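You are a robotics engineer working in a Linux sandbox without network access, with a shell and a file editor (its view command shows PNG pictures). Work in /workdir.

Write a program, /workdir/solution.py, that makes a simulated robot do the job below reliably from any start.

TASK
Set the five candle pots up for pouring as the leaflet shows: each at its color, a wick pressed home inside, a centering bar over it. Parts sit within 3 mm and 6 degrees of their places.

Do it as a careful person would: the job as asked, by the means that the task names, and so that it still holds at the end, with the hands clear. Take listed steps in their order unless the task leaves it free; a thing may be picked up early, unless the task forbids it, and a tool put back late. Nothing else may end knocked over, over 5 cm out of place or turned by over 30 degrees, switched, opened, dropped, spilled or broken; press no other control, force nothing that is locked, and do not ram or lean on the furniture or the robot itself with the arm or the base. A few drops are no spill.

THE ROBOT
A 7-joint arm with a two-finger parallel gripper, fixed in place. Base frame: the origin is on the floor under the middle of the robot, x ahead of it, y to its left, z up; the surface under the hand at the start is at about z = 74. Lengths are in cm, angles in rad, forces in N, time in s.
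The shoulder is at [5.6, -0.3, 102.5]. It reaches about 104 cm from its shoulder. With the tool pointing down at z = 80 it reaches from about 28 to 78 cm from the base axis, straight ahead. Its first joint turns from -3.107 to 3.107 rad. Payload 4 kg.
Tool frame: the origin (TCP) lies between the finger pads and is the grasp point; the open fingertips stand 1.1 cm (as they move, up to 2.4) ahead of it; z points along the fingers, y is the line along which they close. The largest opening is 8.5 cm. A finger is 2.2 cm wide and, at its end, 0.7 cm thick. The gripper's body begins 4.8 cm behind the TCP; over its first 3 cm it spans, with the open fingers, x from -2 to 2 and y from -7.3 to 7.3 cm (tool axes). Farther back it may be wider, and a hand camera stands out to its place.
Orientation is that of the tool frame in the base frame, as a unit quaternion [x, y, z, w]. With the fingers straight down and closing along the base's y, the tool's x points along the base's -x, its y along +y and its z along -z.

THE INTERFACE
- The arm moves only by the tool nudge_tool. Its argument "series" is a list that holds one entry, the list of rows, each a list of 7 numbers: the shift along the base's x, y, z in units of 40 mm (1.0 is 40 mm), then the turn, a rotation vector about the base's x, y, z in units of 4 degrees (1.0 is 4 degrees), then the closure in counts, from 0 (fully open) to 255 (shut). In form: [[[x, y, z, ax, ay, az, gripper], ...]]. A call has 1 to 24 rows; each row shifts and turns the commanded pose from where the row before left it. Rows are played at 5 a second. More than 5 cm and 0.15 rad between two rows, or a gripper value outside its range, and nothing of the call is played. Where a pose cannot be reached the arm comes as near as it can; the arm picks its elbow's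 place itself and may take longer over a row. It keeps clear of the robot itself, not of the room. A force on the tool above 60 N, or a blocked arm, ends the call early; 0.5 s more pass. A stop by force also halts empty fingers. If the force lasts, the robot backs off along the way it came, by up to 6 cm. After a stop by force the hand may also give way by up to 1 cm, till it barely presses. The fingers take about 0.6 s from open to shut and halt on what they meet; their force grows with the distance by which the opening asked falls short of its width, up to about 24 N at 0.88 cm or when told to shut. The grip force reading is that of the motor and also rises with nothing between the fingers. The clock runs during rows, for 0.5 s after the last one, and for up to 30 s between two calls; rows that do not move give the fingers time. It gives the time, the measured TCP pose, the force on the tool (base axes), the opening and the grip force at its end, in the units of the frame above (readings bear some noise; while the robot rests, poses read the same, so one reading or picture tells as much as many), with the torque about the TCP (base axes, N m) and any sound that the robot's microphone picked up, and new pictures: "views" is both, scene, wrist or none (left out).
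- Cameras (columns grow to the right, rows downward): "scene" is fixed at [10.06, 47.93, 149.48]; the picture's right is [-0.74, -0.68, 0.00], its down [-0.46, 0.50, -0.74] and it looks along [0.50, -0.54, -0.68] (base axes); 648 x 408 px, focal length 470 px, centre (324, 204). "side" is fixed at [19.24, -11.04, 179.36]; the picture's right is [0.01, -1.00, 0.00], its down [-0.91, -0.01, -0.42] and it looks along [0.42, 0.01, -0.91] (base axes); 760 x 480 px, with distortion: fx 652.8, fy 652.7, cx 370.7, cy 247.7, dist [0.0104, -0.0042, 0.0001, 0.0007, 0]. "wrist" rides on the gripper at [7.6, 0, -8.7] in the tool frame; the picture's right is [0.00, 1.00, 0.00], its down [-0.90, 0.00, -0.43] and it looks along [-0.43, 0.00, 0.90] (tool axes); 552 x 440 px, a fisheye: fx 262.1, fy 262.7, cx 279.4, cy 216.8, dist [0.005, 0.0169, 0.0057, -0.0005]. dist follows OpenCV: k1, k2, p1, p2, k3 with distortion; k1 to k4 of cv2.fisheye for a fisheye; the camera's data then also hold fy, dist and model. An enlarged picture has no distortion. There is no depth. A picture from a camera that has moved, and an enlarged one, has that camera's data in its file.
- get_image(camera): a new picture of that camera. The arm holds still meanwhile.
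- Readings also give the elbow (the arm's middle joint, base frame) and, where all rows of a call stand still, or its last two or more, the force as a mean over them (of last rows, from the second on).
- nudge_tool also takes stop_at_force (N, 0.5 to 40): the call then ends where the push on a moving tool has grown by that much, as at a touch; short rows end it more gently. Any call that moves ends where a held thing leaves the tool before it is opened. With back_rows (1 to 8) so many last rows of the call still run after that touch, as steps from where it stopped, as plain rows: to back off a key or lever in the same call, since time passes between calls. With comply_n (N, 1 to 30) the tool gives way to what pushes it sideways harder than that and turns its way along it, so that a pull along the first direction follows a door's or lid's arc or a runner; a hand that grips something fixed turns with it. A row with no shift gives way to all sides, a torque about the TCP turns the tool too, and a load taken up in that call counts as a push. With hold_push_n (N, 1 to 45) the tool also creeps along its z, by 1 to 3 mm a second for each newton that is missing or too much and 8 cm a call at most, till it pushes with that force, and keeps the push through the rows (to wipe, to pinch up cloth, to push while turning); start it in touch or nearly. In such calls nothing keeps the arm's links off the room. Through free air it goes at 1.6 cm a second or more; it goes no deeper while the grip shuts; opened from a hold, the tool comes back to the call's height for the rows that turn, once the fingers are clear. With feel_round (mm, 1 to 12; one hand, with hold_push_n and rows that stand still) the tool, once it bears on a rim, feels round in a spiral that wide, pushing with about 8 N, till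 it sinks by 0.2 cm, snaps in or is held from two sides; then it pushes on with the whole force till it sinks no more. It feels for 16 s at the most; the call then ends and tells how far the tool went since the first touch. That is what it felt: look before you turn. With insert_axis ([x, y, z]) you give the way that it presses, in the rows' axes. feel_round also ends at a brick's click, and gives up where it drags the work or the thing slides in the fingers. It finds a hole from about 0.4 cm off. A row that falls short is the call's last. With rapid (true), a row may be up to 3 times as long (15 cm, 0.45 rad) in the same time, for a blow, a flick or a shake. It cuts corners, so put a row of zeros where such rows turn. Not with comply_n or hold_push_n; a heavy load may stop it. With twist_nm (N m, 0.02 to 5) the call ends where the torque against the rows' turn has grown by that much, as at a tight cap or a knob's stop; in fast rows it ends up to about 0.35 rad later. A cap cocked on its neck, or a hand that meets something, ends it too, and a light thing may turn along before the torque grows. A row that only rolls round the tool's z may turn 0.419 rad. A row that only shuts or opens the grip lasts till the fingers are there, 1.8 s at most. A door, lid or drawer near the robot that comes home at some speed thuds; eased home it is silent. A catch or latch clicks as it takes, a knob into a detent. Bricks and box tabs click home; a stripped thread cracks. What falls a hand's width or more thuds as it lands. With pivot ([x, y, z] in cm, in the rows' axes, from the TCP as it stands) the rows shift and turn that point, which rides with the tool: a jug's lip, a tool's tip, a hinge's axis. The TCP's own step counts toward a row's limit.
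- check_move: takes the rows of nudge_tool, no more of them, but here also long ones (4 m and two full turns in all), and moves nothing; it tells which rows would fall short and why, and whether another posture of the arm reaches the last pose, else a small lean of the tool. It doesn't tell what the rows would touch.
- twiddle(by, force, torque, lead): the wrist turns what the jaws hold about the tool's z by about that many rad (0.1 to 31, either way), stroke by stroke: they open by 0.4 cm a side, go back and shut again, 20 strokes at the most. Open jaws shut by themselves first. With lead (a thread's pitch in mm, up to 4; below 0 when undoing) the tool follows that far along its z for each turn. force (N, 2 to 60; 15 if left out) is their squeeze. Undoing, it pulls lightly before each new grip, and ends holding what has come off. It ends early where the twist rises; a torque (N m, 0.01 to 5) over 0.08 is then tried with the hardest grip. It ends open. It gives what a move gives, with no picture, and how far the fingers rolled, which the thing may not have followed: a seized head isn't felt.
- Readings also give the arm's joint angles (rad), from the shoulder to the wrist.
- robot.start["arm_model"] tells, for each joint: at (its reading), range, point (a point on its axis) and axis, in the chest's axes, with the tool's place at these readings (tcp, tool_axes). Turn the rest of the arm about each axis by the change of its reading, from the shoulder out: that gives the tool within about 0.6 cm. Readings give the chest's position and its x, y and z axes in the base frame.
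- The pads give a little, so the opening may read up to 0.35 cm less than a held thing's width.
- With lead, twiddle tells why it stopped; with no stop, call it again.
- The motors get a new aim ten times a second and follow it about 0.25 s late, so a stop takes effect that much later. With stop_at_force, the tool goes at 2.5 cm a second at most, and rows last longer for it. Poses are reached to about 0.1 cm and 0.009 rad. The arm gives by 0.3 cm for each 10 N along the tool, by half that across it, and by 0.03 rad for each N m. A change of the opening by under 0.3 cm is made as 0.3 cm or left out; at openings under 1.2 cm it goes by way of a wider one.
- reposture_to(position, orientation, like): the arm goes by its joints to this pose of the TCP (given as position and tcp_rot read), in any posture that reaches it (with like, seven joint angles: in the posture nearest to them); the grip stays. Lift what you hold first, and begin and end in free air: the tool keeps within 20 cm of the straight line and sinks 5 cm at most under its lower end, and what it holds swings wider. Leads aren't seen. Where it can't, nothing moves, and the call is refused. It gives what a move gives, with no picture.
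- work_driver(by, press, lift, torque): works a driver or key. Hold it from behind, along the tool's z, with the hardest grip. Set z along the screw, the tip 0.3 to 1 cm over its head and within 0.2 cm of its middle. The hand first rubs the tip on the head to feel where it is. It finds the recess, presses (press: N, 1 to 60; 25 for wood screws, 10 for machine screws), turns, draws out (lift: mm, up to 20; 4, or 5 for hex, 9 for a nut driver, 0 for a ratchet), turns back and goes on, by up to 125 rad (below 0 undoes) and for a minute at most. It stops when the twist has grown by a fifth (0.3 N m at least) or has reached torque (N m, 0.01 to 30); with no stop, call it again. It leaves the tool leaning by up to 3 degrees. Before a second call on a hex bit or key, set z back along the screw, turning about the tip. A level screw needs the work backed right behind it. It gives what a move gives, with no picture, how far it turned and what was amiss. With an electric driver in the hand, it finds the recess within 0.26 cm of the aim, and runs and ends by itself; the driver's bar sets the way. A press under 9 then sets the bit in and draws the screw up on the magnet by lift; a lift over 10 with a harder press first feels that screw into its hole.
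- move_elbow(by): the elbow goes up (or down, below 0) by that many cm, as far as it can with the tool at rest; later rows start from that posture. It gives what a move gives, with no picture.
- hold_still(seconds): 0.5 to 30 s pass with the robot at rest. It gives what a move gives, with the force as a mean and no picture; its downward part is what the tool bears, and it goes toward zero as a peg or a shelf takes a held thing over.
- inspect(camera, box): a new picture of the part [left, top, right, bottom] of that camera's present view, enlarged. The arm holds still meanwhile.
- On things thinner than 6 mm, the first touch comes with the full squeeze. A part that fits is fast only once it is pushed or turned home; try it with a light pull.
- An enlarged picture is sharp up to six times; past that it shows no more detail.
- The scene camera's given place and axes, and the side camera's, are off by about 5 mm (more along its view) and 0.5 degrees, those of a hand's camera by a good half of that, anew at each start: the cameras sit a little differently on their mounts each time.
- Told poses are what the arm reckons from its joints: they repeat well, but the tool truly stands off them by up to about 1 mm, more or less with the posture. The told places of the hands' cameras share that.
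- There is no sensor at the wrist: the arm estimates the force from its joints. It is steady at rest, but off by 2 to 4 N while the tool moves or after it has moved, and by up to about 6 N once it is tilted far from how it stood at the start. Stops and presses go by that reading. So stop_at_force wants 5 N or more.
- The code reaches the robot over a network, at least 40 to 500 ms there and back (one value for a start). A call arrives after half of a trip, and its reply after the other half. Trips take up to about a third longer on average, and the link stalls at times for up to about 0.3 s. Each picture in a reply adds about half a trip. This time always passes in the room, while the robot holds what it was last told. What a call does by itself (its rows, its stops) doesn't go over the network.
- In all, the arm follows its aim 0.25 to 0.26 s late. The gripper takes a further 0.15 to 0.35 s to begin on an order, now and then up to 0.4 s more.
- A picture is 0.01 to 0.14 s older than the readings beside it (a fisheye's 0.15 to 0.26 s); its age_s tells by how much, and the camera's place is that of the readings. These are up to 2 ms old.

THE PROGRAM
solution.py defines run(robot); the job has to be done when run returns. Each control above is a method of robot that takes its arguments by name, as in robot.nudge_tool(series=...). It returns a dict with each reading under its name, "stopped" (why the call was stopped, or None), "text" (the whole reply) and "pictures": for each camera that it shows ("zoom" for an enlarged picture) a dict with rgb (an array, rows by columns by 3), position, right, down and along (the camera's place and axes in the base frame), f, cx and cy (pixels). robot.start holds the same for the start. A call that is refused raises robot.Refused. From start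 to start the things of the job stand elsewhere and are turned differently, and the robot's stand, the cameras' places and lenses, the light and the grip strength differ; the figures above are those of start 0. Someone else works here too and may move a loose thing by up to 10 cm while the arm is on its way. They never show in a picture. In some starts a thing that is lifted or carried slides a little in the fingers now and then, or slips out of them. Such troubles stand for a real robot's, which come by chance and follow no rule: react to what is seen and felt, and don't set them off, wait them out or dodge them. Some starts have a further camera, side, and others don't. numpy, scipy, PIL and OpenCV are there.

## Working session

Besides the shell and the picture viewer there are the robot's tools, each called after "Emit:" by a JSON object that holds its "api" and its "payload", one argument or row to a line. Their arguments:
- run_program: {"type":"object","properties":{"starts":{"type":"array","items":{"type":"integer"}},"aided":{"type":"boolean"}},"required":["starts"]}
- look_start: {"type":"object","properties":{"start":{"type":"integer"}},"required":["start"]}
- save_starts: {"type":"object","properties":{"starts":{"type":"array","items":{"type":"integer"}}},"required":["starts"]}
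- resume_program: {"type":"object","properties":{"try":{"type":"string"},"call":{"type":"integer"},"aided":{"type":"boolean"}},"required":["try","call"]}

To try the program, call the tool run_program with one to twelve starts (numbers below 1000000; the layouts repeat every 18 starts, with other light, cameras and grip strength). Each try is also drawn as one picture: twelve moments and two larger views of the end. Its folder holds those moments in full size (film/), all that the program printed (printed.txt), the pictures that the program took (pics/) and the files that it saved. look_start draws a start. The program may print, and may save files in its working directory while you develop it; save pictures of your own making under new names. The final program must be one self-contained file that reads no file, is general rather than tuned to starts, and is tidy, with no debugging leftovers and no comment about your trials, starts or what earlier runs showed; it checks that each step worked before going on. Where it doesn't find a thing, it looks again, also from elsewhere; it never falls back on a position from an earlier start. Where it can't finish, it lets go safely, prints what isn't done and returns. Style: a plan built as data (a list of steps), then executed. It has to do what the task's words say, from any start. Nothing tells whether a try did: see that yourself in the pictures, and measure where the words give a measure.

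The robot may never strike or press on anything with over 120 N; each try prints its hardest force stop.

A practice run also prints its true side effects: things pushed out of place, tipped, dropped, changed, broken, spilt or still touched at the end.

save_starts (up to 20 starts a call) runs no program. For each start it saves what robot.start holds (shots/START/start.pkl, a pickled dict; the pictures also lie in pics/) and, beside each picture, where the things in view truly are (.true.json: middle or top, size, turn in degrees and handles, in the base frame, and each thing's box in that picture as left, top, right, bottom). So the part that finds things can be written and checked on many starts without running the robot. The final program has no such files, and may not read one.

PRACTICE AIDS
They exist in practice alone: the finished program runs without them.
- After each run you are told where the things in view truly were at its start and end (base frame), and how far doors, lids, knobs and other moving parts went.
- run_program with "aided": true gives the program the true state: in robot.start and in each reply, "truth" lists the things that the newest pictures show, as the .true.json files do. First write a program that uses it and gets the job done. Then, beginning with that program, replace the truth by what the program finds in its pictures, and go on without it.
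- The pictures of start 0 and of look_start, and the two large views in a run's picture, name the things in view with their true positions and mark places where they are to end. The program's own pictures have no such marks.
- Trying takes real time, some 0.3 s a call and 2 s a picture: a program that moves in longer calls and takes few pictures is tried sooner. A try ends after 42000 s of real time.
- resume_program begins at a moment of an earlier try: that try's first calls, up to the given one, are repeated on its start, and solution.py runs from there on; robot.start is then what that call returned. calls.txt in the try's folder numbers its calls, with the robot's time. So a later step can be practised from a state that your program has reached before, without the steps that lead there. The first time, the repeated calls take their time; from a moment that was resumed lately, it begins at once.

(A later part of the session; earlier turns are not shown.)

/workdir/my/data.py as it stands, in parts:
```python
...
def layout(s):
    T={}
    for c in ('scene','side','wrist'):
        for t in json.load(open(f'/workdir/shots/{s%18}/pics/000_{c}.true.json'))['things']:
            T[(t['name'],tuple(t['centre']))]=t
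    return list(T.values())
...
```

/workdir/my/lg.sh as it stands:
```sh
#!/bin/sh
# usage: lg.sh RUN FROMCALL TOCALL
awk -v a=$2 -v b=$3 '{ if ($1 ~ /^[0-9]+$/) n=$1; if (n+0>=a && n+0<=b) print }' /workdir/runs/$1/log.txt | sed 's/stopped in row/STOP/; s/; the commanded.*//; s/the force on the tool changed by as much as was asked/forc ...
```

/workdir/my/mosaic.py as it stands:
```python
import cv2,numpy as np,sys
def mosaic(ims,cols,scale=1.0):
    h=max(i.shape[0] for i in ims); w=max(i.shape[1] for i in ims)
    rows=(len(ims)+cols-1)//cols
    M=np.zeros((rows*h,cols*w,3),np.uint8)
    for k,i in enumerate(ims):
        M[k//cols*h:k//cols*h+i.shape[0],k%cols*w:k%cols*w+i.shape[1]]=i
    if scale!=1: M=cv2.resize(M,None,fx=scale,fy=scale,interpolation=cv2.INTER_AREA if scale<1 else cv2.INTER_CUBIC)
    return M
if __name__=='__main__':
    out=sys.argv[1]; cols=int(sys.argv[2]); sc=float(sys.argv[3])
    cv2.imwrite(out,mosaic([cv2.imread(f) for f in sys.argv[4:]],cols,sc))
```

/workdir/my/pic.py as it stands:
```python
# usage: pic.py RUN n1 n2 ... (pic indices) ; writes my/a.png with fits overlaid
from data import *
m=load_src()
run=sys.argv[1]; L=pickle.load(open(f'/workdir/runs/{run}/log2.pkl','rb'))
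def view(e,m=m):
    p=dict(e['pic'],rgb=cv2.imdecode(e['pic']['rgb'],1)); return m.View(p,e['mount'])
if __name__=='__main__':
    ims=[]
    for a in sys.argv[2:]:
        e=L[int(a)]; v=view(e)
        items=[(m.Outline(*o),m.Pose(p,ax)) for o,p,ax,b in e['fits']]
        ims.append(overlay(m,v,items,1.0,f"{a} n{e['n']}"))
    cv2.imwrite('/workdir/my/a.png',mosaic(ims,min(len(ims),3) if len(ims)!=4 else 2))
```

View /workdir/my/b.png

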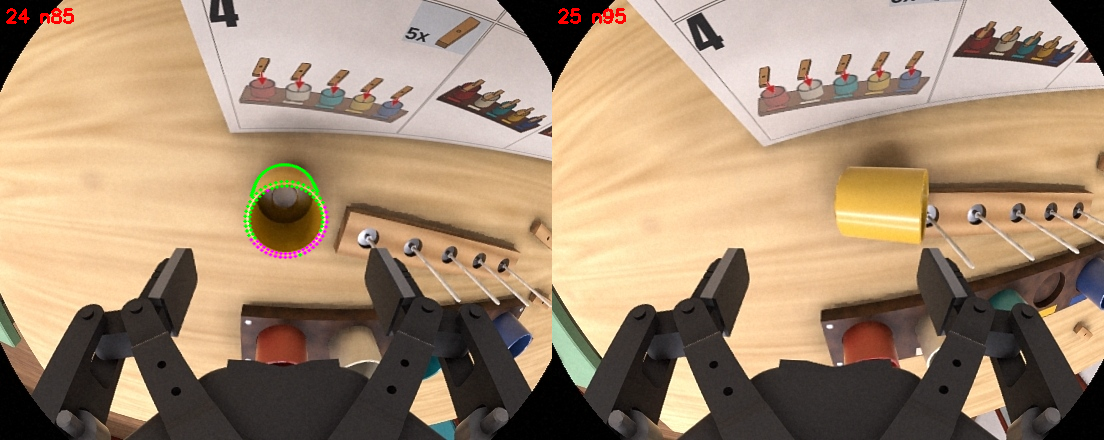

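View /workdir/my/a.png

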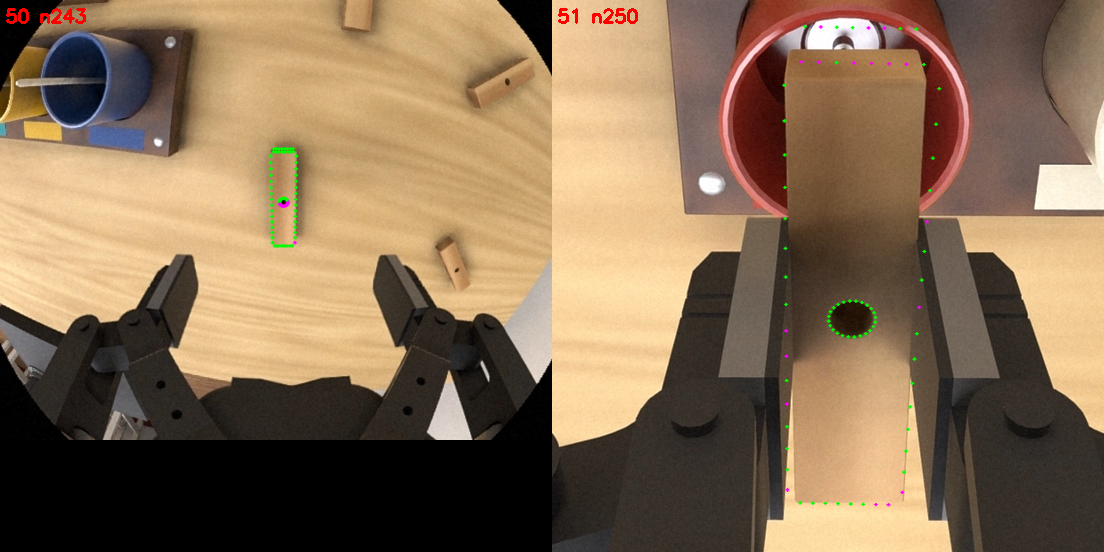

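```bash
cd /workdir && my/lg.sh 012_start8 173 216
```

```text
173 inspect pic 38
   fit [59.73  5.34 81.  ] d [0.04 0.03 0.  ] rot [0. 0. 0.] borne 0.87 truth cream [59.6, 5.4, 77.9] 0 -163.0
== press_wick red
  - choose_grip
      wick [68.86  4.72 74.95] cost 0.00 twist 0.00 lean 0.00 open 2.5
174 nudge 7  t364 [68.88, 4.83, 88.87] F [0.7, -1.1, 0.5] w 8.53  
175 get_image pic 39
   fit [68.99  4.76 74.95] d [0.03 0.06 0.  ] rot [0. 0. 0.] borne 1.00 truth wick [68.9, 4.7, 79.5] 0 -89.0
  - choose_grip
      wick [68.99  4.76 74.95] cost 0.00 twist 0.00 lean 0.00 open 2.5
176 nudge 2  t367 [68.97, 4.91, 88.86] F [0.5, -1.9, 0.7] w 2.52  
177 nudge 10 saf8 t370 [68.96, 4.89, 83.81] F [-1.1, -0.6, -1.4] w 2.52  
178 nudge 2  t372 [68.98, 4.87, 83.85] F [-1.0, -0.7, -1.4] w 0.32  
179 nudge 4  t373 [68.96, 4.96, 85.84] F [-0.1, -1.6, -0.1] w 0.32  
180 nudge 12  t376 [59.63, 14.09, 91.25] F [-1.4, -1.2, -0.7] w 0.32  
181 inspect pic 40
   fit [60.16 13.11 82.67] d [ 0.5   0.87 -0.32] rot [-0.07 -2.19 -0.01] borne 0.46 truth wick [60.8, 13.9, 85.2] 16 -113.0
!! MISHAP in press_wick the wick is not where it should be in the fingers
  - recover
182 nudge 3  t378 [59.65, 14.08, 91.24] F [-1.4, -1.2, -1.0] w 0.32  
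  - set_aside
183 nudge 5  t380 [59.62, 14.11, 94.42] F [0.3, -3.0, -0.8] w 0.32  
184 nudge 14  t384 [46.07, 12.67, 84.88] F [-0.1, -1.3, 0.3] w 0.32  
  - sink 0.3 0.2
185 nudge 11 saf6 t386 [46.11, 12.69, 84.85] F [-0.2, -2.0, 0.1] w 0.32  STOP 4: force
      above 1.80
186 nudge 2  t387 [46.11, 12.69, 84.85] F [-0.1, -2.0, 0.0] w 1.39  
187 nudge 5  t389 [46.1, 12.65, 89.91] F [-0.5, 0.3, 0.3] w 1.39  
188 nudge 2  t391 [46.1, 12.65, 89.89] F [-0.5, 0.2, 0.2] w 2.2  
189 nudge 2  t392 [46.1, 12.65, 89.89] F [-0.5, 0.3, 0.3] w 2.2  
== press_wick red
  - choose_grip
      wick [46.16 12.57 75.95] cost 0.00 twist 0.00 lean 0.00 open 2.5
190 nudge 4  t394 [46.07, 12.74, 89.01] F [0.6, -0.2, 1.5] w 8.53  
191 get_image pic 41
  - choose_grip
      wick [48.81 13.49 74.95] cost 0.00 twist 0.00 lean 0.00 open 2.5
192 nudge 4  t397 [48.83, 13.65, 88.95] F [1.1, -0.6, 0.2] w 8.53  
193 get_image pic 42
   fit [48.88 13.44 74.95] d [-0.11 -0.03  0.  ] rot [0. 0. 0.] borne 1.00 truth wick [48.5, 13.3, 78.7] 0 -95.0
  - choose_grip
      wick [48.88 13.44 74.95] cost 0.00 twist 0.00 lean 0.00 open 2.5
194 nudge 2  t400 [48.83, 13.65, 88.98] F [1.6, -0.8, 0.3] w 2.44  
195 nudge 10 saf8 t403 [48.88, 13.55, 84.03] F [1.4, -1.4, 0.2] w 2.44  
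196 nudge 2  t405 [48.87, 13.56, 84.03] F [1.5, -1.4, 0.2] w 0.32  
197 nudge 4  t407 [48.86, 13.58, 86.05] F [-0.3, 0.8, 0.2] w 0.32  
198 nudge 11  t410 [59.65, 14.05, 91.49] F [1.0, -0.7, -1.2] w 0.32  
199 inspect pic 43
   fit [58.99 13.9  82.45] d [-0.65  0.04 -0.04] rot [-0.2   7.32  0.03] borne 0.60 truth wick [57.9, 14.1, 85.0] 18 -112.0
200 nudge 3  t412 [61.38, 14.02, 91.31] F [-2.4, -1.5, 1.1] w 0.32  
201 nudge 2  t413 [61.51, 13.96, 91.31] F [-2.1, -1.7, 0.6] w 0.32  
202 nudge 2  t414 [61.41, 13.91, 91.33] F [-2.1, -1.5, 0.7] w 0.32  
203 nudge 8  t417 [61.5, 14.09, 85.05] F [0.2, -1.1, 3.4] w 0.32  
204 nudge 2  t418 [61.39, 13.85, 84.91] F [-0.3, -0.3, 2.5] w 0.32  
205 nudge 2  t419 [61.39, 13.89, 84.89] F [-0.3, -0.1, 2.6] w 0.32  
206 nudge 2  t421 [61.5, 13.94, 84.85] F [-1.3, -0.6, -0.5] w 0.32  
  - sink 0.55 0.08
207 nudge 14 saf25 t424 [61.48, 13.96, 84.0] F [-0.6, -0.7, 2.3] w 0.32  
      above -0.33
208 nudge 2  t426 [61.44, 13.91, 83.76] F [-1.1, -1.9, -1.7] w 1.39  
209 nudge 5  t428 [61.45, 13.92, 88.75] F [-1.9, -1.0, -0.2] w 1.39  
  - press_from_above
210 nudge 2  t429 [61.45, 13.92, 88.74] F [-1.9, -0.9, -0.1] w 0.0  
211 nudge 3  t431 [59.62, 14.25, 88.1] F [0.4, -1.2, -0.1] w 0.0  
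212 nudge 23 saf30 t436 [59.63, 14.21, 85.78] F [1.2, -3.1, -1.1] w 0.0  
213 nudge 3  t438 [59.65, 14.24, 89.78] F [-0.3, -1.2, -1.5] w 0.0  
!! MISHAP in press_from_above the wick did not snap home
!! MISHAP in press_wick the wick did not snap home
  - recover
214 nudge 3  t439 [59.65, 14.24, 89.74] F [-0.4, -1.2, -1.5] w 0.0  
215 nudge 2  t441 [59.65, 14.24, 89.75] F [-0.3, -1.2, -1.5] w 0.81  
216 nudge 2  t442 [59.65, 14.24, 89.75] F [-0.4, -1.2, -1.5] w 0.81  
== press_wick red
  - choose_grip
      wick [59.63 13.78 75.45] cost 0.00 twist 0.00 lean 0.00 open 2.5
```

```bash
cd /workdir/my && python pic.py 012_start8 40 41 42 43 44 45 && ../my/lg.sh 012_start8 216 219; python - <<'E'
import pickle
L=pickle.load(open('/workdir/runs/012_start8/log2.pkl','rb'))
for i in (36,37,39,40,41,42,43,44):
    print(i,[ {k:v for k,v in t.items() if k not in('box','name','handles')} for t in L[i]['truth'] if 'wick' in t['name'] and t['centre'][1]>10 and 'stand' not in t['name']])
E
```

```text
216 nudge 2  t442 [59.65, 14.24, 89.75] F [-0.4, -1.2, -1.5] w 0.81  
== press_wick red
  - choose_grip
      wick [59.63 13.78 75.45] cost 0.00 twist 0.00 lean 0.00 open 2.5
217 nudge 6  t445 [59.63, 13.86, 88.94] F [0.3, -0.7, -0.9] w 8.47  
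218 get_image pic 44
  - search
219 nudge 11  t450 [54.01, 0.08, 104.94] F [-0.4, 0.6, -0.1] w 8.47  
36 []
37 []
39 []
40 [{'centre': [60.8, 13.9, 85.2], 'size': [2.0, 2.0, 9.5], 'yaw': -113.0, 'tilt': 16, 'foot_top_z': [80.3, 90.1]}]
41 [{'centre': [48.5, 13.3, 78.7], 'size': [2.0, 2.0, 9.5], 'yaw': -95.0, 'tilt': 0, 'foot_top_z': [74.0, 83.5]}]
42 [{'centre': [48.5, 13.3, 78.7], 'size': [2.0, 2.0, 9.5], 'yaw': -95.0, 'tilt': 0, 'foot_top_z': [74.0, 83.5]}]
43 [{'centre': [57.9, 14.1, 85.0], 'size': [2.0, 2.0, 9.5], 'yaw': -112.0, 'tilt': 18, 'foot_top_z': [80.1, 89.9]}]
44 [{'centre': [47.6, 14.9, 74.6], 'size': [2.0, 2.0, 9.5], 'yaw': -94.0, 'tilt': 95, 'foot_top_z': [72.9, 76.2]}]
```

View /workdir/my/a.png

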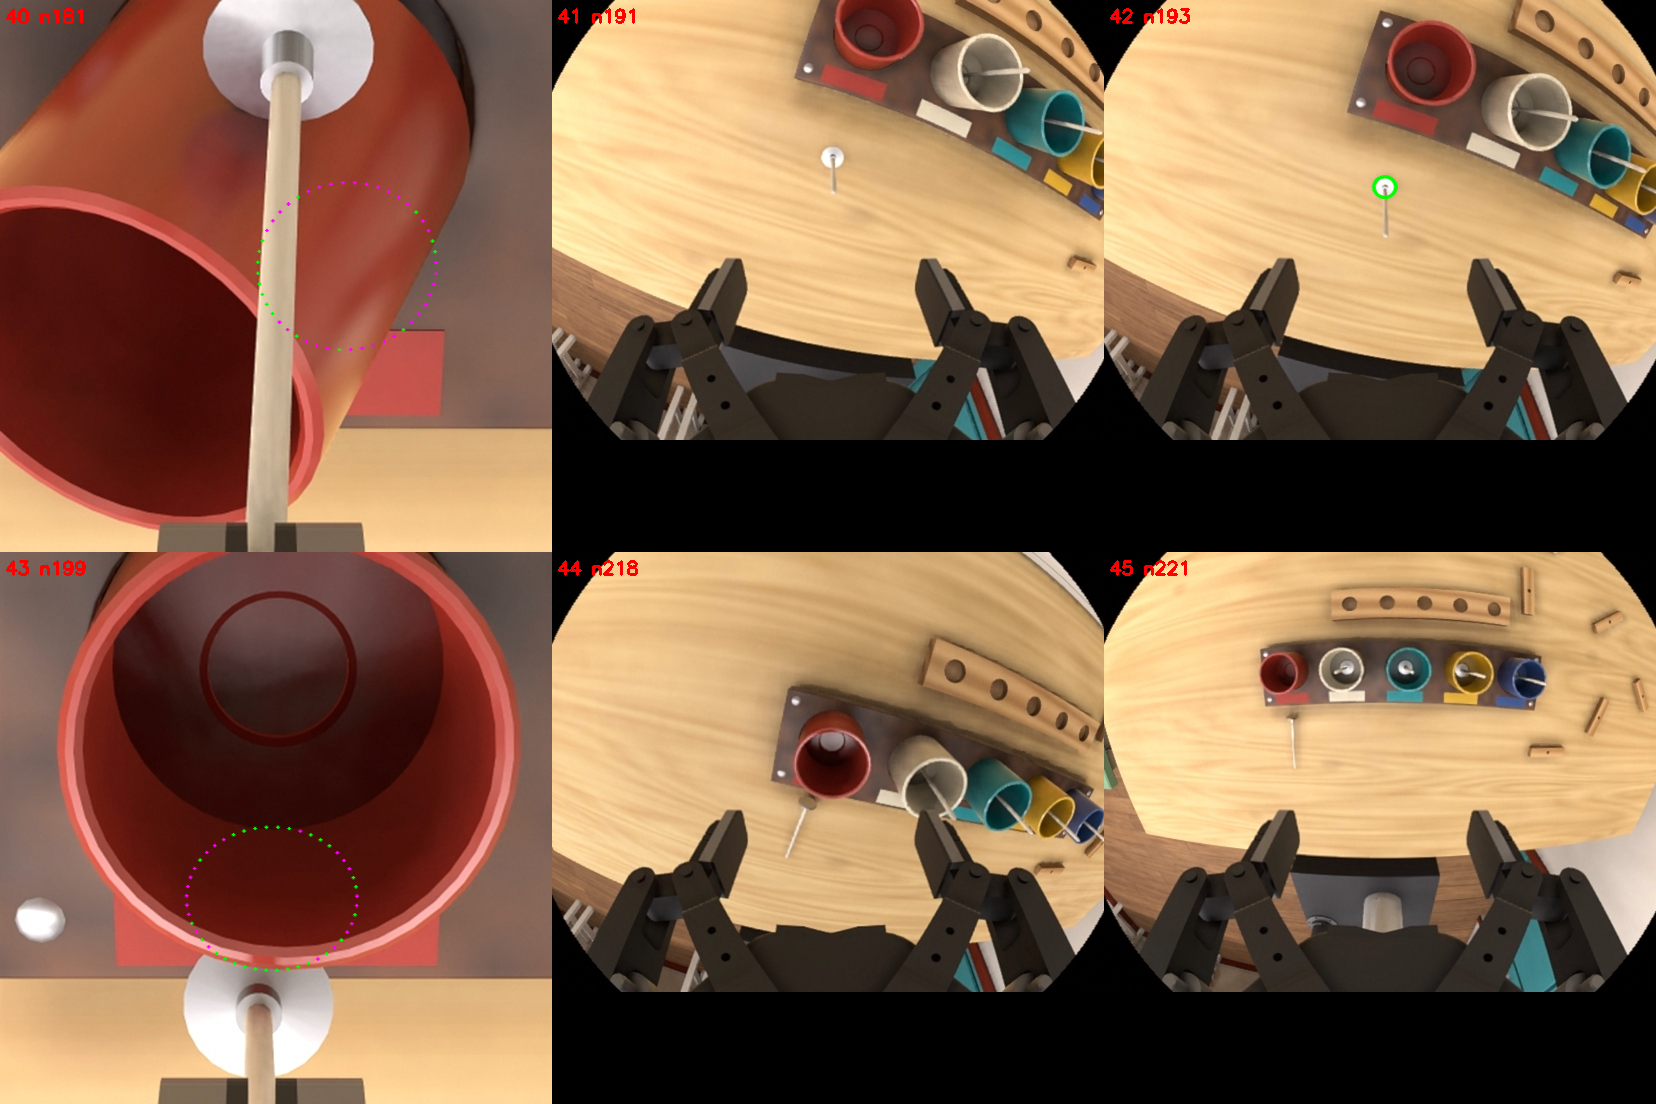

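```bash
cd /workdir
my/lg.sh 012_start4 400 408; cat > my/slides.py <<'E'
import sys,re,glob
for run in sys.argv[1:]:
    out=[];tag='';prev=''
    for l in open(run+'/log.txt'):
        if l.startswith('=='): tag=l.split()[1][:1]; first=True
        m=re.match(r'\s+fit \[.*?\] d \[(.*?)\] rot \[(.*?)\] borne (\S+)',l)
        if m and 'inspect' in prev and first:
            d=[float(x) for x in m[1].split()]; r=[float(x) for x in m[2].split()]
            out.append(f"{tag}{d[0]:.1f}/{d[2]:.1f}/{r[1]:.0f}"+('' if float(m[3])>.85 else '?')); first=False
        prev=l
    print(run[5:],' '.join(out).replace('-0.0','0').replace('0.0','0').replace('-0 ','0 '))
E
python my/slides.py runs/011* runs/012*
```

```text
400 nudge 7  t718 [59.99, -11.4, 90.56] F [1.1, 1.2, 0.5] w 2.85  
401 inspect pic 71
   fit [ 59.57 -11.41  82.05] d [0.01 0.03 0.  ] rot [-0.    0.   -0.03] borne 0.88 truth bar [59.8, -11.4, 81.4] 0 -180.0
== lay_bar blue
  - choose_grip
      bar [ 68.15 -49.48  75.4 ] cost 0.57 twist -0.85 lean 0.48 open 3.6
402 nudge 24  t725 [67.91, -48.83, 89.71] F [2.5, 2.2, 1.1] w 8.52  
403 nudge 4  t726 [68.0, -49.0, 85.29] F [2.3, 1.2, -0.4] w 8.52  
404 get_image pic 72
   fit [ 68.16 -49.38  75.4 ] d [-0.  0.  0.] rot [ 0.  0. -0.] borne 0.74 truth bar [68.3, -49.5, 74.7] 0 93.0
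  - choose_grip
      bar [ 68.16 -49.38  75.4 ] cost 0.57 twist -0.86 lean 0.48 open 3.6
405 nudge 2  t729 [67.99, -48.96, 85.31] F [0.6, 2.4, 0.5] w 3.57  
406 nudge 16 saf8 t733 [68.02, -48.97, 77.3] F [1.6, 1.0, 0.1] w 3.57  
407 nudge 2  t734 [68.02, -48.97, 77.3] F [1.4, 1.2, 0.0] w 0.0  
!! MISHAP in lay_bar the fingers did not close on the bar
  - recover
408 nudge 3  t735 [68.02, -48.97, 77.3] F [1.4, 1.1, -0.1] w 0.0  
011_start0 s-0.1/0.1/0 s-0.1/0.1/0 s0.1/0.3/0 s0/0.1/-0
011_start1 s0/0.1/0 s0/0/0 s0.1/0/0 s0/0/0 s0/0/1 p0.1/-0.2/0 p0.1/-0.2/0 p0.1/-0.3/-1 p0.1/-0.1/0 p0.2/-0.2/0 l-0.1/0/0 l-0.2/0/0 l0.1/0/0 l0.1/0.1/0
011_start2 s0/0/0 s-0.1/0.1/0 s0/0.1/0 s0/0/0 s0/0/2 p0/-0.1/0 p0.1/-0.1/0 p0.1/-0.1/0 p0.1/0/0 p0.1/-0.1/0 l-0.1/0/0 l-0.2/0.1/0 l-0.1/0/1
012_start3 s-0.1/0.1/0 s-0.1/0.1/0 s0/0/0 s0/0/-0
012_start4 s-0.1/0.1/0 s-0.1/0.1/0 s0/0.1/0 s-0.2/0.1/0 s-0.1/0.1/0 s-0.2/0/0 s-0.1/0.1/0 s-0.2/0.1/0 p0/-0.1/0 p0/0/0 p0/-0.1/0 p0.1/0/0 p0/-0.1/0 l-0.1/0/1 l-0.1/0.1/1 l0.5/-0.7/4? l-0.1/0/1 l-0.3/0.1/1 l-0.3/0.1/1
012_start5 s-0.1/0/0 s-0.1/0.1/0 s-0.1/0/0 s0/0/0 s0/0/0 s0/0/1 p0.1/-0.1/0 p0/-0.1/0 p0.1/-0.1/0 p0/-0.1/0 p0.1/-0.1/0 l0.5/-0.7/3? l0.4/-0.6/4?
012_start6 s0/0/0 s0/0.1/0 s0/0/0 s0/0/0 s0/0/0 p0/-0.1/0 p0/-0.1/0 p0.1/-0.1/0 p0/0/0 p0.1/-0.1/0 l-0.1/0/0 l-0.1/0.1/0 l-0.1/0/0 l-0.2/0/0 l0/0/0
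012_start7 s-0.2/0.1/2 s-0.1/0.1/0 s-0.1/0.1/0 s0/0.1/0 s0/0.1/2 p0.1/-0.1/0 p0.1/-0.1/0 p0.1/-0.2/0 p0/-0.1/0 p0.1/-0.1/0 l0.4/-0.5/3? l-0.3/0.1/0 l0/0/1 l0.1/-0.4/3? l-0.1/0.1/1 l-0.2/0.1/1
012_start8 s0/0/0 s0/0.1/0 s0/0/0 s0/0.1/0 s-0.1/0/1 p0/-0.1/0 p0.1/-0.1/0 p0.1/-0.1/0 p0/-0.1/0 p0.5/-0.3/-2? p-0.7/0/7?
```

```bash
cd /workdir && my/lg.sh 012_start4 409 418 | cut -c1-130; cd my; python pic.py 012_start4 72 73; python - <<'E'
import pickle
d=pickle.load(open('/workdir/shots/0/start.pkl','rb'))
for j in d['arm_model']['joints']: print(j['range'],j['at'])
E
```

```text
409 nudge 2  t736 [68.02, -48.97, 77.3] F [1.4, 1.1, -0.1] w 0.81  
410 nudge 9  t739 [68.03, -48.97, 87.32] F [1.6, 2.3, -0.7] w 0.81  
== lay_bar blue
  - choose_grip
      bar [ 68.16 -49.38  75.4 ] cost 0.57 twist -0.86 lean 0.48 open 3.6
411 nudge 5  t741 [68.0, -48.87, 85.31] F [2.0, 1.7, 1.0] w 8.49  
412 get_image pic 73
  - choose_grip
      bar [ 75.26 -53.82  75.4 ] cost 1.61 twist 0.64 lean 0.80 open 8.53
413 nudge 24  t747 [74.75, -53.96, 89.83] F [-1.2, 3.6, 0.7] w 8.49  
414 nudge 3  t748 [74.73, -53.92, 85.37] F [-0.7, 1.7, 0.5] w 8.49  
415 get_image pic 74
   fit [ 75.25 -53.72  75.4 ] d [0. 0. 0.] rot [ 0.    0.   -0.01] borne 0.67 truth bar [75.4, -53.8, 74.7] 0 89.0
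  - choose_grip
      bar [ 75.25 -53.72  75.4 ] cost 1.61 twist 0.64 lean 0.80 open 8.53
416 nudge 2  t750 [74.71, -53.82, 85.34] F [-0.2, 2.3, 0.8] w 8.49  
417 nudge 18 saf8 t754 [74.7, -53.8, 76.47] F [0.2, 2.4, 2.0] w 8.49  
418 nudge 2  t757 [74.7, -53.82, 76.51] F [0.1, 2.5, 1.5] w 7.59  
  - set_asideTraceback (most recent call last):
  File "<stdin>", line 3, in <module>
KeyError: 'joints'
```

```bash
cd /workdir && python - <<'E'
import pickle
d=pickle.load(open('/workdir/shots/0/start.pkl','rb'))
print(d['arm_model']); print(d.keys())
E
cd my; python - <<'E'
from data import *
for s in range(18):
    T=layout(s)
    st=[t for t in T if 'stand' in t['name']]
    lf=[t for t in T if 'leaf' in t['name'] or 'sheet' in t['name']]
    if s==0: print(set(t['name'] for t in T))
E
```

```text
{'at': [-0.9615, 0.27454, 0.01553, 1.48545, -0.00559, 1.3823, -2.16386], 'range': [[-3.05433, 3.05433], [-2.19911, 2.19911], [-3.05433, 3.05433], [0.03491, 2.53073], [-3.05433, 3.05433], [-2.04204, 2.04204], [-3.05433, 3.05433]], 'point': [[6.0, 0.0, -12.84], [5.56, -0.31, 0.0], [8.3, -5.35, 20.25], [12.09, -9.67, 40.5], [24.07, -26.28, 36.58], [29.9, -34.9, 34.59], [29.93, -34.87, 17.84]], 'axis': [[0.0, 0.0, 1.0], [0.8201, 0.5723, 0.0], [-0.1551, 0.2223, -0.9626], [0.8285, 0.5599, -0.0042], [-0.5493, 0.8142, 0.188], [0.8291, 0.5591, 0.0013], [-0.0007, -0.0012, 1.0]], 'slides': [False, False, False, False, False, False, False], 'tcp': [29.94, -34.85, 3.64], 'tool_axes': [[-1.0, -0.0003, -0.0007], [-0.0003, 1.0, 0.0012], [0.0007, 0.0012, -1.0]]}
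dict_keys(['stopped', 'text', 'time_s', 'position', 'tcp_rot', 'force', 'moment', 'width', 'finger_force', 'joint angles', 'elbow', 'chest position', 'chest axes', 'pictures', 'arm_model'])
{'centering bar', 'tabbed wick', 'red candle pot', 'yellow candle pot', 'cream candle pot', 'blue candle pot', 'teal candle pot'}
```

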